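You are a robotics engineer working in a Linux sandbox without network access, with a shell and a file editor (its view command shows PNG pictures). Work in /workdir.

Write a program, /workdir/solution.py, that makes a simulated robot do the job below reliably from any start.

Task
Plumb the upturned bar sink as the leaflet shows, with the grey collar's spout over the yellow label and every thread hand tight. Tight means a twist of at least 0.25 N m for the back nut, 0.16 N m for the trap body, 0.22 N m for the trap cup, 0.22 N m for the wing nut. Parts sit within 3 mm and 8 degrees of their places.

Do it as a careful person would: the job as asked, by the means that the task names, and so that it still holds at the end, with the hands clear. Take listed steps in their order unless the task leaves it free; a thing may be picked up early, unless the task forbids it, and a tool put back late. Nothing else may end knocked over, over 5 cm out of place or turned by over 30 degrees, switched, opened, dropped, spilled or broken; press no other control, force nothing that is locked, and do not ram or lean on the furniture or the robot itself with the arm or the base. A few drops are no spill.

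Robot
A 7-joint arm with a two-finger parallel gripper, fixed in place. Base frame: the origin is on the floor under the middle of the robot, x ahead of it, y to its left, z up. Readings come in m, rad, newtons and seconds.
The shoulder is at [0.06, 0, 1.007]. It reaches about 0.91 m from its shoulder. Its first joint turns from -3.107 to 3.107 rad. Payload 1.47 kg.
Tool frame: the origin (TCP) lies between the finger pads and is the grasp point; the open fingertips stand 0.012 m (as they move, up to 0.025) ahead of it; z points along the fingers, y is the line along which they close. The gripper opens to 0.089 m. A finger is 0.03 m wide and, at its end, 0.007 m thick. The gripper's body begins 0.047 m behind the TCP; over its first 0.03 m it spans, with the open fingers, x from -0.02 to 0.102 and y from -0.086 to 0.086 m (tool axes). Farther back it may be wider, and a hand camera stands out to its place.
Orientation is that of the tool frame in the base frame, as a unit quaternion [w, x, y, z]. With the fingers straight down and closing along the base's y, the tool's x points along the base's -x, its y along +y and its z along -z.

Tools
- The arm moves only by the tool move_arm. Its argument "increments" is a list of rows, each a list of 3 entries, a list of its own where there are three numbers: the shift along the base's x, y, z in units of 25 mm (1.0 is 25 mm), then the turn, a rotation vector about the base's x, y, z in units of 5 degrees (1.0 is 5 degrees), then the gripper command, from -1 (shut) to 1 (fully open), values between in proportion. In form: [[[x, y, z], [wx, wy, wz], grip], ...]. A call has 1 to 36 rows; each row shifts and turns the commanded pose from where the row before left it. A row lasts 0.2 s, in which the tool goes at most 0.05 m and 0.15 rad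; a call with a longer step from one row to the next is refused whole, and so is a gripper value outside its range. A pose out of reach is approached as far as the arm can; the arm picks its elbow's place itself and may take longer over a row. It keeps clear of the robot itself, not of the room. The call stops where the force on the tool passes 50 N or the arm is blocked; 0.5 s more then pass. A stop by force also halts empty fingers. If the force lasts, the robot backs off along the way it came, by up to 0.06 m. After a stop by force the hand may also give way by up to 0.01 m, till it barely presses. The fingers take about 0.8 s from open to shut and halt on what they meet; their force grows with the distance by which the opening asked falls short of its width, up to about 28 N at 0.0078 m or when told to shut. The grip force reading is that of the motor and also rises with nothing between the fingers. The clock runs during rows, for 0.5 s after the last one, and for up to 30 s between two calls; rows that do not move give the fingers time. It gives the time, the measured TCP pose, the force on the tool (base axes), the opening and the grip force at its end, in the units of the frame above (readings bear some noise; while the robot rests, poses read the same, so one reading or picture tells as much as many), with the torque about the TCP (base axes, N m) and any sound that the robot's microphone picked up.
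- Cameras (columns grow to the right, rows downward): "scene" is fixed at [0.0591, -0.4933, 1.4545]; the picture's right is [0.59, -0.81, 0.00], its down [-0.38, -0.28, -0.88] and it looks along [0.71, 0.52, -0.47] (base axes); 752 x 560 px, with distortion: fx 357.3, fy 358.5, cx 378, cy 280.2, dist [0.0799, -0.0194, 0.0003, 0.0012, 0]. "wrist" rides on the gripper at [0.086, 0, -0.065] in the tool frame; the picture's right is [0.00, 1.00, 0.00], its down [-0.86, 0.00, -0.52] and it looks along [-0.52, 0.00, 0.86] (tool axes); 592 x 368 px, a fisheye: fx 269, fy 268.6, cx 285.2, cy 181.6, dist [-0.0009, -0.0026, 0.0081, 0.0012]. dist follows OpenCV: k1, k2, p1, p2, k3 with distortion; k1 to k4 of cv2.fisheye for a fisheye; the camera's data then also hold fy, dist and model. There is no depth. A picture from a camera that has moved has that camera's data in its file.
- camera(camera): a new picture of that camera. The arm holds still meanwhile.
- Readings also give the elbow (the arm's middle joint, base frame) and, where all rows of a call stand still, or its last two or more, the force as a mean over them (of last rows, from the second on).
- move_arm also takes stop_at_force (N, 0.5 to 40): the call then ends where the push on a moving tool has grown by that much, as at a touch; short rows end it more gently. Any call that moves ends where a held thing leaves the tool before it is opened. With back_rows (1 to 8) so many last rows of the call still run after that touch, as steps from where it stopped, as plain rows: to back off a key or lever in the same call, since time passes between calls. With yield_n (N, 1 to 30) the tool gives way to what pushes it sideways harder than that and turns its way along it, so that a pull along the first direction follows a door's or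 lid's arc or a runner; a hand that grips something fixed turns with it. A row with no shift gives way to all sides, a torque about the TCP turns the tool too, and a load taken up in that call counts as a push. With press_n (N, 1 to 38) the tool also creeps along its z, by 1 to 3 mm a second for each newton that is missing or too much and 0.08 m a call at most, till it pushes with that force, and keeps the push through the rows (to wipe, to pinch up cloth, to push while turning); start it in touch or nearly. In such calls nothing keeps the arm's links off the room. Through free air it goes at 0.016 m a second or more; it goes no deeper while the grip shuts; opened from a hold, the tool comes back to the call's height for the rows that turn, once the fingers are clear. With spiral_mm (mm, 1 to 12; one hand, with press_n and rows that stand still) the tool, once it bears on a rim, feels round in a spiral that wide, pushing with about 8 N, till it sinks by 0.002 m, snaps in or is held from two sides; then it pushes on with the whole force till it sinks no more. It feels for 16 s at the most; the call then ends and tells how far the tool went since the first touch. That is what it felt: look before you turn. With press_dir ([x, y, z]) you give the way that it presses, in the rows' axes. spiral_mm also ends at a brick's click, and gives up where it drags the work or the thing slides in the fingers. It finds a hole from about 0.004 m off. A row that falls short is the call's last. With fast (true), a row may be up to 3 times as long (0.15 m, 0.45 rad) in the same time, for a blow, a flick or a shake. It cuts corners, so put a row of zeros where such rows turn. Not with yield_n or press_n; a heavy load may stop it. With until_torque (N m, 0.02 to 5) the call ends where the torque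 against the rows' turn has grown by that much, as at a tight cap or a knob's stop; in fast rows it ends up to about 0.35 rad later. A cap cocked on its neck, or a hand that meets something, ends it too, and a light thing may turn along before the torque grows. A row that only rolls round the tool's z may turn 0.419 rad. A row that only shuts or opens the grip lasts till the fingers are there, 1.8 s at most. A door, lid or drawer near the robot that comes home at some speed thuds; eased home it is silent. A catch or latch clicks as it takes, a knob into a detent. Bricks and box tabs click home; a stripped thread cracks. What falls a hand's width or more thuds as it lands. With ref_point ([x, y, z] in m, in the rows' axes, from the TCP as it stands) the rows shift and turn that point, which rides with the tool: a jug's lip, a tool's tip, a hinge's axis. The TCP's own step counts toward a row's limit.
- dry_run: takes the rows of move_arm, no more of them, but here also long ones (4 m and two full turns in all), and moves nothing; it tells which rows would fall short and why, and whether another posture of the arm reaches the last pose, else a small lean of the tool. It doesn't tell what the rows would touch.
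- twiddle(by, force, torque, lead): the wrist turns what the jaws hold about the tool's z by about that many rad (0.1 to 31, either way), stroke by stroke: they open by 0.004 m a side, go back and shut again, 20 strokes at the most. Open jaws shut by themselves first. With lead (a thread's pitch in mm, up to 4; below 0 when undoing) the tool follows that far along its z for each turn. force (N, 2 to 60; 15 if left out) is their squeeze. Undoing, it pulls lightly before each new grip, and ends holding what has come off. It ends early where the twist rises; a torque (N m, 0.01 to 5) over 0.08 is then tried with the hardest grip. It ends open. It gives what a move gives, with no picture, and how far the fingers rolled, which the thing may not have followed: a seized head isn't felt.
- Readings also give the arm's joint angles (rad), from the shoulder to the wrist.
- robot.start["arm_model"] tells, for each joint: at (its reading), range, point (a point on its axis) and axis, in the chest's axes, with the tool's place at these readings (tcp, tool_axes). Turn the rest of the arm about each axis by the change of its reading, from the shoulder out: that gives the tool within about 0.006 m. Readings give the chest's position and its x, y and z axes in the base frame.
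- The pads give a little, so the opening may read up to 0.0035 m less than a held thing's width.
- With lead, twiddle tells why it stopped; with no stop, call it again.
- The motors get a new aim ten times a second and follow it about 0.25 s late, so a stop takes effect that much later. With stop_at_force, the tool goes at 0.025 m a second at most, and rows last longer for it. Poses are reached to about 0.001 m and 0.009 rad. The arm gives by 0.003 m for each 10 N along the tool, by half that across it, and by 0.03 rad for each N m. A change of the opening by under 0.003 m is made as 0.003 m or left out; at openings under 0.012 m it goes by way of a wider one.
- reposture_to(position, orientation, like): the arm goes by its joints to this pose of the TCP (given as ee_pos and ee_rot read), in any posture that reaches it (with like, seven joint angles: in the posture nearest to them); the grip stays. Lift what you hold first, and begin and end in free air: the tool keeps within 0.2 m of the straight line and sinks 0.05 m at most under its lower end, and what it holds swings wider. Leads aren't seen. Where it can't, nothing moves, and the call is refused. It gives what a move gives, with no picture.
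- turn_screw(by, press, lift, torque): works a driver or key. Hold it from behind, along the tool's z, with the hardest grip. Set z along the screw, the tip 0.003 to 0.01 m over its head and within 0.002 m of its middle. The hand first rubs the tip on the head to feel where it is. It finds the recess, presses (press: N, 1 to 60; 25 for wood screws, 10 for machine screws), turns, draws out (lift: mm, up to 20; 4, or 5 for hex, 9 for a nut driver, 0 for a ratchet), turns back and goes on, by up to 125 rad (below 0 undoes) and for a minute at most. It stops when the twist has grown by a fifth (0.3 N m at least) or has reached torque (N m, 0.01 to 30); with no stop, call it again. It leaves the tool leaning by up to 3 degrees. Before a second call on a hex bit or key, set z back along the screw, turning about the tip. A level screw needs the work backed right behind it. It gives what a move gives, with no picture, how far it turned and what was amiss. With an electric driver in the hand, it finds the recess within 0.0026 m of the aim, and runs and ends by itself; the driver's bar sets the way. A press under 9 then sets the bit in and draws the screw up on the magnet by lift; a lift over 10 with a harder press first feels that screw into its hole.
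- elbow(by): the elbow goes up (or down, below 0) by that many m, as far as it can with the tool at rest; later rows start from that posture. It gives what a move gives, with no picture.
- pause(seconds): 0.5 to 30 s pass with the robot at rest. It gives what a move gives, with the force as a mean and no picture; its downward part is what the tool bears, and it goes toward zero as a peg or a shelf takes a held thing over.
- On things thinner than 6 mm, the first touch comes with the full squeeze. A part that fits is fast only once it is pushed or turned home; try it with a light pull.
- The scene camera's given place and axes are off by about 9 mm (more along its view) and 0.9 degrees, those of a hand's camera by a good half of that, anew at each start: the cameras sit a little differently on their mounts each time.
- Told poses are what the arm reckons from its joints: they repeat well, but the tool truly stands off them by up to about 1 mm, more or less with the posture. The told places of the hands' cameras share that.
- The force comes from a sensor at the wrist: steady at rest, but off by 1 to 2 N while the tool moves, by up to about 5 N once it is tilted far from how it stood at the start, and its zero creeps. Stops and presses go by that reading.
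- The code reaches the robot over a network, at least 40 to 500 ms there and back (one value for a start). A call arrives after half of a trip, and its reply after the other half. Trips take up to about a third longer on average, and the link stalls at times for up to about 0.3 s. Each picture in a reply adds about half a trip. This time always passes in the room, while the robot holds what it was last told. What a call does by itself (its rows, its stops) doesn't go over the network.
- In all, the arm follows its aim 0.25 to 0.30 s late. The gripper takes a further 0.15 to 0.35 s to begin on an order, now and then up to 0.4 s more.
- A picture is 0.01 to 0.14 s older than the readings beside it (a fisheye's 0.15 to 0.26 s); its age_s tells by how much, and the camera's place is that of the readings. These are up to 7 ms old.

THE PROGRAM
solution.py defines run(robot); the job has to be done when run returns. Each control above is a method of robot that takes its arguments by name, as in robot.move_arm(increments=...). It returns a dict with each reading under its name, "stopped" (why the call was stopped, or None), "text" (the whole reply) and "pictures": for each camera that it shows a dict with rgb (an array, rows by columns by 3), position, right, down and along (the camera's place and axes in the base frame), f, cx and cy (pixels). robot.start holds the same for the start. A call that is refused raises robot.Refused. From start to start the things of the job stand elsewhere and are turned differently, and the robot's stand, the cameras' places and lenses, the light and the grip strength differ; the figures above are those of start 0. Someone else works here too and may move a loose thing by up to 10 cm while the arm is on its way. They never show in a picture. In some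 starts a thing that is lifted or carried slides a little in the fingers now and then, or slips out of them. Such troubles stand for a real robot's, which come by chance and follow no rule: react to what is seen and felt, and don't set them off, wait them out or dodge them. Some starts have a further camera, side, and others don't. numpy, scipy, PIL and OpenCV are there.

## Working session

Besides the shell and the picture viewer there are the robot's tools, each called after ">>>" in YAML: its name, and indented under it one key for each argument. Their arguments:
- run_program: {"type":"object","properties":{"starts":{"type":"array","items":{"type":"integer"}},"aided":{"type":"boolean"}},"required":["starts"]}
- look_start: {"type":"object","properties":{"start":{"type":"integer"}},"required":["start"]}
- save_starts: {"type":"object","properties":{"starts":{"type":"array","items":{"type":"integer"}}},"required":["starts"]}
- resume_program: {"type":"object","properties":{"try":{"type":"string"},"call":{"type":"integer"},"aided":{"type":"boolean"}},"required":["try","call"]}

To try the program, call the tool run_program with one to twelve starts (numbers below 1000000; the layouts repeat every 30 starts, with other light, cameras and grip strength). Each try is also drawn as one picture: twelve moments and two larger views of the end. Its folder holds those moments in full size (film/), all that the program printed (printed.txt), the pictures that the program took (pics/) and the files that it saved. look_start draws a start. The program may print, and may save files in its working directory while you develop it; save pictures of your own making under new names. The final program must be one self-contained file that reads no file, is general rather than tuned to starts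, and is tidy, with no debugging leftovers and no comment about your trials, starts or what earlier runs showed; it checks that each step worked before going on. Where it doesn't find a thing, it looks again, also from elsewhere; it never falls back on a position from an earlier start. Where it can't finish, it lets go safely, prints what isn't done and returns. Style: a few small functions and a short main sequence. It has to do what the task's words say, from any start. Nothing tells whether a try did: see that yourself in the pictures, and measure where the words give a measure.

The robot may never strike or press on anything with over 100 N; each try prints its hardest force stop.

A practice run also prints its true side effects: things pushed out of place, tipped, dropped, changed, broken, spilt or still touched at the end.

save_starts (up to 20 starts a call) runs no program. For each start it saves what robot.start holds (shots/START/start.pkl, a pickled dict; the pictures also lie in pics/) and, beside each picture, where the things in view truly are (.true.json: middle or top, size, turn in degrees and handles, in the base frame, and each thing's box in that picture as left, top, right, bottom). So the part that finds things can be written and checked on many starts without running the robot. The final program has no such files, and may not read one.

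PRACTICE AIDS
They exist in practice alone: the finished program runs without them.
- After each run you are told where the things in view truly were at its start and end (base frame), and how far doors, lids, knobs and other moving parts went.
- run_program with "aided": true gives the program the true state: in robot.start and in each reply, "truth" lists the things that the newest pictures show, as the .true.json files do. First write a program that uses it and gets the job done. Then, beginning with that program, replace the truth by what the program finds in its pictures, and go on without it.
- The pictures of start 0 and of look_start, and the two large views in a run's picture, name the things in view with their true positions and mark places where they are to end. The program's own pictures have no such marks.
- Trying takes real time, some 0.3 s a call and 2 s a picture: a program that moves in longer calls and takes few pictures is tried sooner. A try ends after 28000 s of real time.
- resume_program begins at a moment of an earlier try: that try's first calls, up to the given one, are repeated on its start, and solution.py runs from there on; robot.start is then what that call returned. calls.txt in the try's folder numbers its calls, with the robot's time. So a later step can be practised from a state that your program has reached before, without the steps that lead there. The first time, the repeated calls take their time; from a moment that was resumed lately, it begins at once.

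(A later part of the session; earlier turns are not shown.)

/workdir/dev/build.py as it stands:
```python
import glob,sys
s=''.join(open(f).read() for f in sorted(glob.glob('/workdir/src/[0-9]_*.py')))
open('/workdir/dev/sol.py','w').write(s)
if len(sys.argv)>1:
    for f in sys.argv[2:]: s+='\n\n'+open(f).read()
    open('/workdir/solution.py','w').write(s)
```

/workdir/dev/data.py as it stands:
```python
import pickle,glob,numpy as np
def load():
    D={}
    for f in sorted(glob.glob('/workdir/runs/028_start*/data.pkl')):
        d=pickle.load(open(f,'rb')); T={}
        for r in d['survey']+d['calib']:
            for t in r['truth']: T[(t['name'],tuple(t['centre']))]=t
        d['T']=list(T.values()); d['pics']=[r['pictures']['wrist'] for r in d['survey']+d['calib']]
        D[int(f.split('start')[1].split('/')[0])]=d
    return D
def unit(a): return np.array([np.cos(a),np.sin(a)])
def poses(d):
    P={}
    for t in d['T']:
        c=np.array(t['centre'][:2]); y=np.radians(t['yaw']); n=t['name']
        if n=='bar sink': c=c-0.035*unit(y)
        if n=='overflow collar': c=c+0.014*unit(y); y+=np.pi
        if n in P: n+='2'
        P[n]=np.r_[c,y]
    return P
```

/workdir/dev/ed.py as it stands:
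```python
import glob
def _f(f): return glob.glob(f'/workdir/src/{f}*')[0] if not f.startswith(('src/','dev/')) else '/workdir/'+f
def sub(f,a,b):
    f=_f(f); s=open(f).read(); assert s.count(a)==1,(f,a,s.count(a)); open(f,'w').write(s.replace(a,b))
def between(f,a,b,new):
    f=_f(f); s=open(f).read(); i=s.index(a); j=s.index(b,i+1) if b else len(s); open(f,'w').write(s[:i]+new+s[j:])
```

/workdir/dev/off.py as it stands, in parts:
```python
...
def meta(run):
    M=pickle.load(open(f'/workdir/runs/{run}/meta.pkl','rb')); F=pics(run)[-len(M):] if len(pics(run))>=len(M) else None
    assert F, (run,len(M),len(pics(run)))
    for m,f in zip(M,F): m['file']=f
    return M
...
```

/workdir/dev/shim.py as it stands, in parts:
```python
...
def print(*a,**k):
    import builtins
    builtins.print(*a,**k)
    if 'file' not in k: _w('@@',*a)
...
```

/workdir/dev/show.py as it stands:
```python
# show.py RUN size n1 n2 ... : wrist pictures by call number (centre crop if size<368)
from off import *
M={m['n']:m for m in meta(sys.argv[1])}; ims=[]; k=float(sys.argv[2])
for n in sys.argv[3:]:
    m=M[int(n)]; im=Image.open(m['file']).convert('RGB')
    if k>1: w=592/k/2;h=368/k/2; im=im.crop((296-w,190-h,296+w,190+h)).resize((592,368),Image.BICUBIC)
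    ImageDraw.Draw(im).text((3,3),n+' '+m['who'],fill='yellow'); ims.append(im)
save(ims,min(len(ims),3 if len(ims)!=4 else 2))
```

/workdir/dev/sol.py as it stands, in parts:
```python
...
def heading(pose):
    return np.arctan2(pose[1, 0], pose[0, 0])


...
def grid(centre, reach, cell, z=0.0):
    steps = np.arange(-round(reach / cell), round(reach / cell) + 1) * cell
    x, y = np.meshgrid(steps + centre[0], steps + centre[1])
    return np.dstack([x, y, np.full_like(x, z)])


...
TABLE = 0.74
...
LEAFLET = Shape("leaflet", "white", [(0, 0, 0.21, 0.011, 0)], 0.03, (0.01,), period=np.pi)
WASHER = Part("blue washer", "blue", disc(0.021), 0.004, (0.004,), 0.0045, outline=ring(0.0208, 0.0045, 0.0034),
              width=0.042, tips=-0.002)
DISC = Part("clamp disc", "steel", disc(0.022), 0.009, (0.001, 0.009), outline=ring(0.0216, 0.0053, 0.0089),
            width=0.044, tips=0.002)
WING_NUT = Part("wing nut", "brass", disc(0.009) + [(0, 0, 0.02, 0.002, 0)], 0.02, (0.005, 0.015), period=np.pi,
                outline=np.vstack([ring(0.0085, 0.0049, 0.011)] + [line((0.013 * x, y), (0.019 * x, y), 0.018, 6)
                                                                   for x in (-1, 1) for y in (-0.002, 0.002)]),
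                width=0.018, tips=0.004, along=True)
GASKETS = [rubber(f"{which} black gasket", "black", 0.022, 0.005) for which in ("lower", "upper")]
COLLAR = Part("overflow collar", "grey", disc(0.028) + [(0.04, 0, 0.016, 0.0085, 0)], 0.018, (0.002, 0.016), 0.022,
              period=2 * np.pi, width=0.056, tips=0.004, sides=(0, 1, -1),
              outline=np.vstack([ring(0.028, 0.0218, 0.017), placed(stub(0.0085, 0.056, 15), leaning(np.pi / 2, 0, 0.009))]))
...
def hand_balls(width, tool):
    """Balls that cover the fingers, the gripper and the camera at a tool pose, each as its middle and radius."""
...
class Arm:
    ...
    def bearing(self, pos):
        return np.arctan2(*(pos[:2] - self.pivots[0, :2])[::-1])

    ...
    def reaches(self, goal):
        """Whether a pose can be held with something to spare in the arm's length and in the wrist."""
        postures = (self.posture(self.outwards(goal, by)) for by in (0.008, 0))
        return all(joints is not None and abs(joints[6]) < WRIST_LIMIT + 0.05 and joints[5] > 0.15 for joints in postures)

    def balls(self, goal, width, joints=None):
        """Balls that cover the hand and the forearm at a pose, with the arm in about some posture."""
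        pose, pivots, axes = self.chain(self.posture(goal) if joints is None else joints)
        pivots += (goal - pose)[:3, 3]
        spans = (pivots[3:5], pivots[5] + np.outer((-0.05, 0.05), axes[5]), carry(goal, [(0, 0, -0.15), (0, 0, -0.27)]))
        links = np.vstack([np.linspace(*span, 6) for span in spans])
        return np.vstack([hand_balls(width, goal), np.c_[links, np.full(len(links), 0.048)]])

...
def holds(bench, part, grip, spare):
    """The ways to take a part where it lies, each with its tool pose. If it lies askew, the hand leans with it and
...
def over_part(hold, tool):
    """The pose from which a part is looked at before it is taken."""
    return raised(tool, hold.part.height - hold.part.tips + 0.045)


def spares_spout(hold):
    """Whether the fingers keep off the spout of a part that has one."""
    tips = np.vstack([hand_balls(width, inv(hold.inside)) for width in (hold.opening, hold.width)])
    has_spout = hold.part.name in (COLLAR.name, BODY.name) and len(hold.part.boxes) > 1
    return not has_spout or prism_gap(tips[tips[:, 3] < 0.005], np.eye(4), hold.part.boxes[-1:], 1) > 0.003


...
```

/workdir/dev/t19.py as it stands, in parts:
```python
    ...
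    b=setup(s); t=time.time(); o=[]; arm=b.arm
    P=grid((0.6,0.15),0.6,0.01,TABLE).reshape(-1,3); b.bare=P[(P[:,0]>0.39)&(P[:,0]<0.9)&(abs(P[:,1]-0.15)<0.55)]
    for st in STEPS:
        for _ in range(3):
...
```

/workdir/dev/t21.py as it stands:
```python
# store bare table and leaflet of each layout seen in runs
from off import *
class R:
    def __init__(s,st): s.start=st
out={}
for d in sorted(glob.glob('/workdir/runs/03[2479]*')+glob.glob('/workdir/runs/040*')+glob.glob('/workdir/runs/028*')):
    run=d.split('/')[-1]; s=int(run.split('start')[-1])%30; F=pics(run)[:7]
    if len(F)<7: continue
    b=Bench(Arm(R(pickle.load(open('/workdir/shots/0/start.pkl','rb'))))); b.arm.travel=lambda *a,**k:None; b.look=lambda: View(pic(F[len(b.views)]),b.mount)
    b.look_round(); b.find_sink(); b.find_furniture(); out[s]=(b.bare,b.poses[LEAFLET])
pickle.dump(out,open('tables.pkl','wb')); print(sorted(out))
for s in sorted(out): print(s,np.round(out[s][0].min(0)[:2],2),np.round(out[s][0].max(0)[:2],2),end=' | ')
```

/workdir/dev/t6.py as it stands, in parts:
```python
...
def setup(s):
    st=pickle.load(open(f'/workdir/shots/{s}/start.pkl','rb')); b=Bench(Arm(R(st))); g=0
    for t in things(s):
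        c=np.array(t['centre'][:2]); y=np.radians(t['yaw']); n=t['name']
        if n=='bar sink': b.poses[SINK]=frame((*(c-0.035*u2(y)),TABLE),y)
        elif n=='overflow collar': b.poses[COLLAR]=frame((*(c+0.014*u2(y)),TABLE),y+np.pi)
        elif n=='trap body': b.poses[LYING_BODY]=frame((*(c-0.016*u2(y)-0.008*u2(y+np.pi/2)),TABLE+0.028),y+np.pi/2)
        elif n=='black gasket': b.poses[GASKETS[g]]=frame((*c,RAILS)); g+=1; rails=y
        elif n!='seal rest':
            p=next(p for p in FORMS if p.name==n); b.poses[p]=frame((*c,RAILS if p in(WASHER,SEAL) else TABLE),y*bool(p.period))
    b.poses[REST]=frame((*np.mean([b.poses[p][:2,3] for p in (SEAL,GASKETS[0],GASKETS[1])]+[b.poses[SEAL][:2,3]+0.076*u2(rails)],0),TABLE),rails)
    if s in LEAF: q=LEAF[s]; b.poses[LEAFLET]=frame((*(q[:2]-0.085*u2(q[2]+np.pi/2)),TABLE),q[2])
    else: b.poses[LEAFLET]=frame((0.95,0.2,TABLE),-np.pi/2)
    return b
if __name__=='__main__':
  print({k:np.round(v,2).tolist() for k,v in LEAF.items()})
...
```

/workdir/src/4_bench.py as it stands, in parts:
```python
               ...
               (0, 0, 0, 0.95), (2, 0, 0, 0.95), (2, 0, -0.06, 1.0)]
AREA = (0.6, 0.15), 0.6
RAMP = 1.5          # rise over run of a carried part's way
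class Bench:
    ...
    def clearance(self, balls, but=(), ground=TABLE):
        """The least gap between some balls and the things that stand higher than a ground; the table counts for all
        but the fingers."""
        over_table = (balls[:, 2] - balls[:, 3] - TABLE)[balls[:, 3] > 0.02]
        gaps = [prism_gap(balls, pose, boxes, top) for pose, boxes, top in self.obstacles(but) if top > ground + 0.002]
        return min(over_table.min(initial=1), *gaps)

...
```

```bash
cd /workdir/dev; cat > p.py <<'E'
from ed import *
sub('4_','AREA = (0.6, 0.15), 0.6','AREA = (0.6, 0.1), 0.69')
sub('dev/t6.py','''    return b
''','''    T=pickle.load(open('/workdir/dev/tables.pkl','rb'))
    if s in T: b.bare,b.poses[LEAFLET]=T[s]
    else: b.bare=T[3][0]
    return b
''')
sub('dev/t19.py','''    P=grid((0.6,0.15),0.6,0.01,TABLE).reshape(-1,3); b.bare=P[(P[:,0]>0.39)&(P[:,0]<0.9)&(abs(P[:,1]-0.15)<0.55)]
''','')
E
python3 p.py; python3 build.py; python3 t21.py | tail -1 | cut -c1-700; for k in "0 1 2 3 4 5 6 7 8 9 10 11 12 13 14" "15 16 17 18 19 20 21 22 23 24 25 26 27 28 29"; do OMP_NUM_THREADS=1 python3 t19.py $k > /tmp/o_${k%% *}.txt 2>&1 & done; wait; cat /tmp/o_0.txt /tmp/o_15.txt
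```

```text
0 [ 0.44 -0.44] [1.11 0.79] | 1 [ 0.33 -0.34] [1.03 0.79] | 2 [ 0.34 -0.49] [1.03 0.7 ] | 3 [ 0.38 -0.43] [1.07 0.79] | 4 [ 0.34 -0.39] [1.02 0.79] | 5 [ 0.34 -0.45] [1.03 0.79] | 6 [ 0.44 -0.49] [1.11 0.69] | 7 [ 0.34 -0.44] [1.03 0.79] | 8 [ 0.34 -0.49] [1.03 0.7 ] | 9 [ 0.39 -0.5 ] [1.08 0.69] | 10 [ 0.34 -0.39] [1.01 0.79] | 11 [ 0.38 -0.46] [1.06 0.79] | 12 [ 0.34 -0.39] [1.03 0.79] | 13 [ 0.39 -0.44] [1.06 0.79] | 14 [ 0.34 -0.34] [1.02 0.79] | 15 [ 0.44 -0.49] [1.12 0.69] | 16 [ 0.39 -0.45] [1.06 0.79] | 17 [ 0.34 -0.49] [1.02 0.69] | 18 [ 0.43 -0.44] [1.1  0.79] | 20 [ 0.39 -0.35] [1.07 0.79] | 21 [ 0.49 -0.49] [1.11 0.69] | 25 [ 0.43 -0.39] [1.11 0.79] | 27 [ 0.38 -0.39] [1.04 0.79]
0 was:3,4,17/31 dis:6,10,18/61 nut:7,8,18/66 gas:3,3,19/51 col:3,11,20/32 gas:2,4,19/43 nut*:2,4,4/33 nut:3,12,20/33 bod*:10,10,10/31 bod*:5,8,8/13 bod:2,10,20/47 sea:2,3,24/52 tub:8,14,26/38 cup:3,13,29/40 6
1 was:6,11,17/49 dis:2,3,18/36 nut:2,7,18/28 gas:3,10,19/39 col*:2,4,12/44 col:9,12,20/34 gas:8,11,19/34 nut*:4,4,12/49 nut:10,12,20/38 bod*:9,6,11/30 bod:8,3,20/51 sea:4,13,24/43 tub:2,12,26/37 cup*:2,5,5/12 cup:2,7,29/50 9
2 was:3,10,17/24 dis:8,11,18/54 nut:2,11,18/27 gas:3,3,19/47 col*:2,5,5/14 col:2,4,20/65 gas:2,7,19/40 nut:4,4,20/49 bod*:6,11,11/20 bod:2,8,20/40 sea:2,7,24/48 tub:8,14,26/36 cup:12,14,29/41 6
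3 was:6,11,17/50 dis:2,9,18/33 nut:7,12,18/30 gas:3,7,19/42 col*:3,9,9/17 col:9,12,20/32 gas:2,11,19/35 nut:11,12,20/31 bod*:9,7,9/42 bod:2,9,20/50 sea:3,13,24/42 tub:3,13,26/40 cup:2,3,29/52 6
4 was:7,11,17/49 dis:6,10,18/29 nut*:9,6,9/20 nut:2,9,18/35 gas:3,9,19/40 col*:4,4,5/15 col:3,4,20/45 gas:6,11,19/34 nut*:4,9,12/41 nut:10,12,20/37 bod*:7,10,12/25 bod:2,5,20/46 sea:4,13,24/42 tub:2,10,26/44 cup:2,5,29/49 7
5 was:3,10,17/54 dis:2,6,18/30 nut:9,12,18/29 gas:3,5,19/43 col:3,10,20/34 gas:2,11,19/35 nut*:2,2,7/29 nut:5,12,20/40 bod*:3,8,8/13 bod:2,3,20/48 sea:2,9,24/46 tub:11,14,26/44 cup:2,10,29/44 6
6 was:3,11,17/22 dis:6,8,18/61 nut:8,12,18/34 gas:3,3,19/45 col*:2,4,5/36 col:2,4,20/54 gas:2,8,19/37 nut:3,8,20/39 bod*:3,8,8/23 bod:2,10,20/53 sea:2,8,24/46 tub:8,9,26/46 cup:15,15,29/42 5
7 was:8,11,17/39 dis:9,12,18/51 nut:2,4,18/36 gas:3,10,19/38 col*:2,5,5/14 col:5,12,20/34 gas:6,11,19/32 nut:3,4,20/49 bod*:9,3,9/26 bod:5,4,20/50 sea:5,13,24/41 tub:11,14,26/37 cup:2,2,29/58 6
8 was:3,11,17/39 dis:8,12,18/51 nut:2,8,18/47 gas:3,7,19/39 col:2,11,20/34 gas:4,11,19/32 nut*:2,2,5/18 nut:2,4,20/48 bod*:7,9,11/28 bod:4,8,20/53 sea:2,10,24/43 tub:2,9,26/49 cup:8,14,29/44 6
9 was:5,11,17/32 dis:2,8,18/53 nut:2,8,18/53 gas:3,10,19/37 col*:2,3,5/24 col:2,12,20/42 gas:8,11,19/33 nut:2,4,20/50 bod*:6,7,9/25 bod:5,7,20/43 sea:3,13,24/43 tub:2,8,26/52 cup:8,14,29/45 5
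10 was:4,11,17/30 dis:9,10,18/49 nut:2,6,18/55 gas:3,5,19/42 col:6,12,20/35 gas:2,11,19/35 nut*:2,4,5/27 nut:4,4,20/51 bod*:7,10,10/28 bod:6,12,20/40 sea:2,11,24/42 tub:10,14,26/39 cup:2,6,29/48 6
11 was:3,11,17/52 dis:10,6,18/29 nut:6,6,18/46 gas:3,8,19/40 col:5,12,20/43 gas:4,11,19/33 nut*:2,10,12/62 nut:3,5,20/44 bod*:4,10,11/23 bod:2,5,20/45 sea:2,11,24/45 tub:2,10,26/44 cup:2,2,29/54 5
12 was:4,11,17/50 dis:9,12,18/31 nut*:8,5,8/21 nut:2,8,18/39 gas:3,10,19/39 col:7,12,20/33 gas:8,12,19/34 nut:6,12,20/38 bod*:8,9,10/23 bod:5,10,20/50 sea:2,12,24/45 tub:3,12,26/42 cup:2,4,29/51 5
13 was:3,11,17/30 dis:2,8,18/46 nut:2,8,18/42 gas:3,8,19/41 col*:2,3,5/23 col:2,11,20/33 gas:6,12,19/35 nut*:2,5,5/12 nut:2,3,20/52 bod*:9,8,14/36 bod:8,10,20/73 sea:2,11,24/46 tub:2,2,26/54 cup:2,10,29/50 7
14 was:3,11,17/51 dis:2,8,18/28 nut:6,12,18/30 gas:3,8,19/42 col*:2,3,9/27 col:9,12,20/35 gas:4,11,19/34 nut*:2,9,9/26 nut:7,12,20/38 bod*:6,10,14/24 bod:8,10,20/67 sea:2,11,24/45 tub:2,2,26/57 cup:2,11,29/42 8
15 was:5,11,17/50 dis:4,12,18/39 nut:7,8,18/34 gas:3,10,19/38 col*:2,10,12/54 col:5,8,20/37 gas:8,11,19/33 nut*:2,4,5/34 nut:2,4,20/52 bod*:3,8,8/12 bod:2,8,20/56 sea:2,13,24/43 tub:12,15,26/43 cup:2,9,29/49 8
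16 was:3,11,17/50 dis:6,2,18/36 nut:2,8,18/27 gas:3,7,19/42 col:6,12,20/35 gas:3,11,19/34 nut*:2,3,7/20 nut:5,12,20/40 bod*:3,8,8/18 bod:2,8,20/59 sea:2,11,24/46 tub:2,12,26/47 cup:2,3,29/56 6
17 was:3,11,17/28 dis:4,5,18/35 nut:6,7,18/36 gas:3,4,19/43 col:2,4,20/53 gas:2,9,19/36 nut*:2,5,5/12 nut:2,8,20/42 bod*:HIGH bod:2,10,20/57 sea:2,9,24/43 tub:3,9,26/44 cup:13,15,29/39 5
18 was:8,11,17/48 dis:7,12,18/32 nut*:5,4,5/14 nut:2,8,18/34 gas:3,11,19/36 col*:4,4,5/27 col:3,4,20/52 gas:11,11,19/32 nut*:HIGH nut:8,8,20/47 bod*:4,8,11/20 bod:8,3,20/55 sea:6,14,24/42 tub*:2,3,5/17 tub:2,4,26/51 cup:2,2,29/63 9
19 was:3,11,17/30 dis:8,6,18/38 nut:2,8,18/51 gas:3,7,19/43 col*:2,6,12/55 col:2,12,20/37 gas:3,11,19/34 nut*:2,4,18/78 nut:2,12,20/36 bod*:9,4,9/22 bod:2,10,20/41 sea:2,11,24/46 tub:8,14,26/37 cup:2,8,29/52 8
20 was:5,11,17/49 dis:2,8,18/39 nut*:9,5,9/22 nut:2,9,18/45 gas:3,10,19/38 col*:2,6,8/39 col:8,9,20/39 gas:9,11,19/34 nut*:2,4,14/91 nut:4,10,20/52 bod*:3,8,8/23 bod:2,10,20/52 sea:3,13,24/43 tub:2,9,26/45 cup:12,14,29/46 9
21 was:4,11,17/34 dis:7,8,18/51 nut:7,12,18/32 gas:3,8,19/39 col*:2,5,21/97 col:7,8,20/52 gas:4,11,19/32 nut*:4,4,5/22 nut:4,4,20/50 bod*:4,7,11/26 bod:8,5,20/53 sea:2,12,24/42 tub*:2,4,5/16 tub:2,11,26/44 cup:2,2,29/57 11
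22 was:3,8,17/36 dis:4,8,18/56 nut:9,8,18/49 gas:3,7,19/40 col*:3,12,18/76 col:6,8,20/50 gas:3,11,19/34 nut*:2,4,18/86 nut:5,8,20/49 bod*:3,7,9/16 bod:3,11,20/36 sea:2,7,24/47 tub:2,8,26/51 cup:5,13,29/40 8
23 was:8,11,17/48 dis:8,6,18/45 nut:7,6,18/29 gas:3,10,19/37 col:6,12,20/34 gas:9,11,19/32 nut:4,11,20/40 bod*:3,9,10/16 bod:5,6,20/44 sea:5,13,24/41 tub:2,2,26/57 cup:2,10,29/45 5
24 was:5,11,17/50 dis:7,12,18/32 nut:7,10,18/29 gas:3,9,19/39 col*:2,8,8/26 col:2,12,20/32 gas:6,11,19/33 nut*:2,2,5/18 nut:2,12,20/40 bod*:8,8,11/35 bod:5,8,20/64 sea:3,13,24/42 tub:2,4,26/52 cup:2,3,29/55 7
25 was:4,11,17/50 dis:4,8,18/33 nut:6,10,18/24 gas:3,10,19/36 col*:7,10,11/57 col:4,8,20/61 gas:10,12,19/33 nut*:6,12,12/69 nut:3,8,20/55 bod*:3,8,8/18 bod:2,8,20/45 sea:2,13,24/43 tub:9,14,26/42 cup:6,14,29/40 7
26 was:3,11,17/50 dis:8,7,18/28 nut:2,7,18/28 gas:3,7,19/43 col*:2,6,10/70 col:2,8,20/49 gas:3,11,19/35 nut*:2,4,9/58 nut:2,8,20/53 bod*:5,8,8/24 bod:2,2,20/54 sea:2,12,24/44 tub:6,14,26/43 cup:2,2,29/56 9
27 dis:8,4,18/33 nut:8,5,18/31 gas:3,11,19/36 FAIL gas:11,12,19/33 nut*:2,4,5/34 nut:2,4,20/47 bod*:3,7,8/19 bod:2,6,20/51 sea:6,14,24/43 tub:4,11,26/39 cup:2,8,29/47 10
28 was:3,11,17/52 dis:2,2,18/35 nut:6,7,18/27 gas:3,4,19/45 col*:8,8,8/31 col:3,8,20/42 gas:2,10,19/38 nut*:3,11,12/50 nut:5,7,20/42 bod*:3,6,8/22 bod:2,2,20/54 sea:2,9,24/47 tub:9,14,26/35 cup*:2,5,5/14 cup:2,9,29/48 7
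29 was:4,11,17/50 dis:8,4,18/38 nut:11,12,18/38 gas:3,8,19/39 col*:2,4,5/41 col:2,4,20/59 gas:4,11,19/33 nut*:3,8,8/37 nut:8,7,20/45 bod*:8,6,11/52 bod:2,8,20/56 sea:2,13,24/42 tub:2,9,26/43 cup:2,6,29/52 8
```

```bash
cd /workdir/dev; cat > t.py <<'E'
from t6 import *
b=setup(27); a=b.arm
for p in (WASHER,DISC,WING_NUT,GASKETS[0]): b.poses.pop(p,None)
for k,v in b.poses.items(): print(k.name,np.round(v[:3,3],3),round(heading(v),2))
p=COLLAR; print('r',round(norm(b.poses[p][:2,3]-a.pivots[0,:2]),3),'bearing',a.bearing(b.poses[p][:3,3]))
H=[(h,t) for h,t in holds(b,p,(0,0,p.width),0) if a.reaches(t)]
for h,t in H:
    print('  tilt',round(np.arccos(-t[2,2]),2),'yaw',round(heading(t),2),round(h.width,3),round(h.inside[1,3],3),spares_spout(h),a.reaches(over_part(h,t)),round(b.clearance(hand_balls(h.opening,t),(p,)),4),round(b.clearance(a.balls(t,h.opening),(p,)),4))
E
python3 t.py | head -60; python3 show.py 032_start117 1 $(python3 -c "
from off import *
print(meta('032_start117')[4]['n'],meta('032_start117')[3]['n'])")
```

```text
sink [0.537 0.236 0.74 ] -1.57
overflow collar [0.813 0.407 0.74 ] -2.93
upper black gasket [0.488 0.404 0.756] 0.0
dip tube [0.387 0.011 0.74 ] 0.0
red seal [0.564 0.48  0.756] 0.0
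back nut [0.684 0.537 0.74 ] 0.0
trap body [ 0.659 -0.088  0.768] -2.81
trap cup [ 0.434 -0.087  0.74 ] 0.0
seal rest [0.526 0.442 0.74 ] -1.57
leaflet [0.762 0.118 0.74 ] -1.44
r 0.856 bearing 0.4955691452434078
  tilt 0.84 yaw -0.1 0.012 -0.022 True True 0.0035 0.0007
  tilt 0.73 yaw 0.1 0.012 -0.022 True True -0.0127 -0.0127
  tilt 0.84 yaw 0.1 0.056 0.0 True True -0.0065 -0.0125
  tilt 0.84 yaw 0.1 0.012 -0.022 True True -0.0114 -0.0114
  tilt 0.73 yaw 0.3 0.056 0.0 True True -0.0134 -0.0134
  tilt 0.73 yaw 0.3 0.012 -0.022 True True -0.026 -0.026
  tilt 0.84 yaw 0.3 0.056 -0.0 True True -0.0142 -0.0217
  tilt 0.84 yaw 0.3 0.012 0.022 True True 0.0173 -0.0181
  tilt 0.73 yaw 0.5 0.056 0.0 True True -0.0172 -0.0172
  tilt 0.73 yaw 0.5 0.012 0.022 True True 0.0069 -0.0085
  tilt 0.73 yaw 0.5 0.012 -0.022 True True -0.0342 -0.0342
  tilt 0.73 yaw 0.7 0.056 0.0 True True -0.0197 -0.0197
  tilt 0.73 yaw 0.7 0.012 0.022 True True -0.0023 -0.0034
  tilt 0.84 yaw 0.7 0.056 0.0 True True -0.0241 -0.0241
  tilt 0.84 yaw 0.7 0.012 0.022 True True -0.0068 -0.0183
  tilt 0.84 yaw 0.7 0.012 -0.022 True True -0.0397 -0.0397
  tilt 0.73 yaw 0.9 0.012 0.022 True True -0.0099 -0.0099
  tilt 0.84 yaw 0.9 0.056 0.0 True True -0.0299 -0.0299
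  tilt 0.84 yaw 0.9 0.012 0.022 True True -0.0157 -0.0157
  tilt 0.84 yaw 1.1 0.012 0.022 True True -0.0224 -0.0224
```

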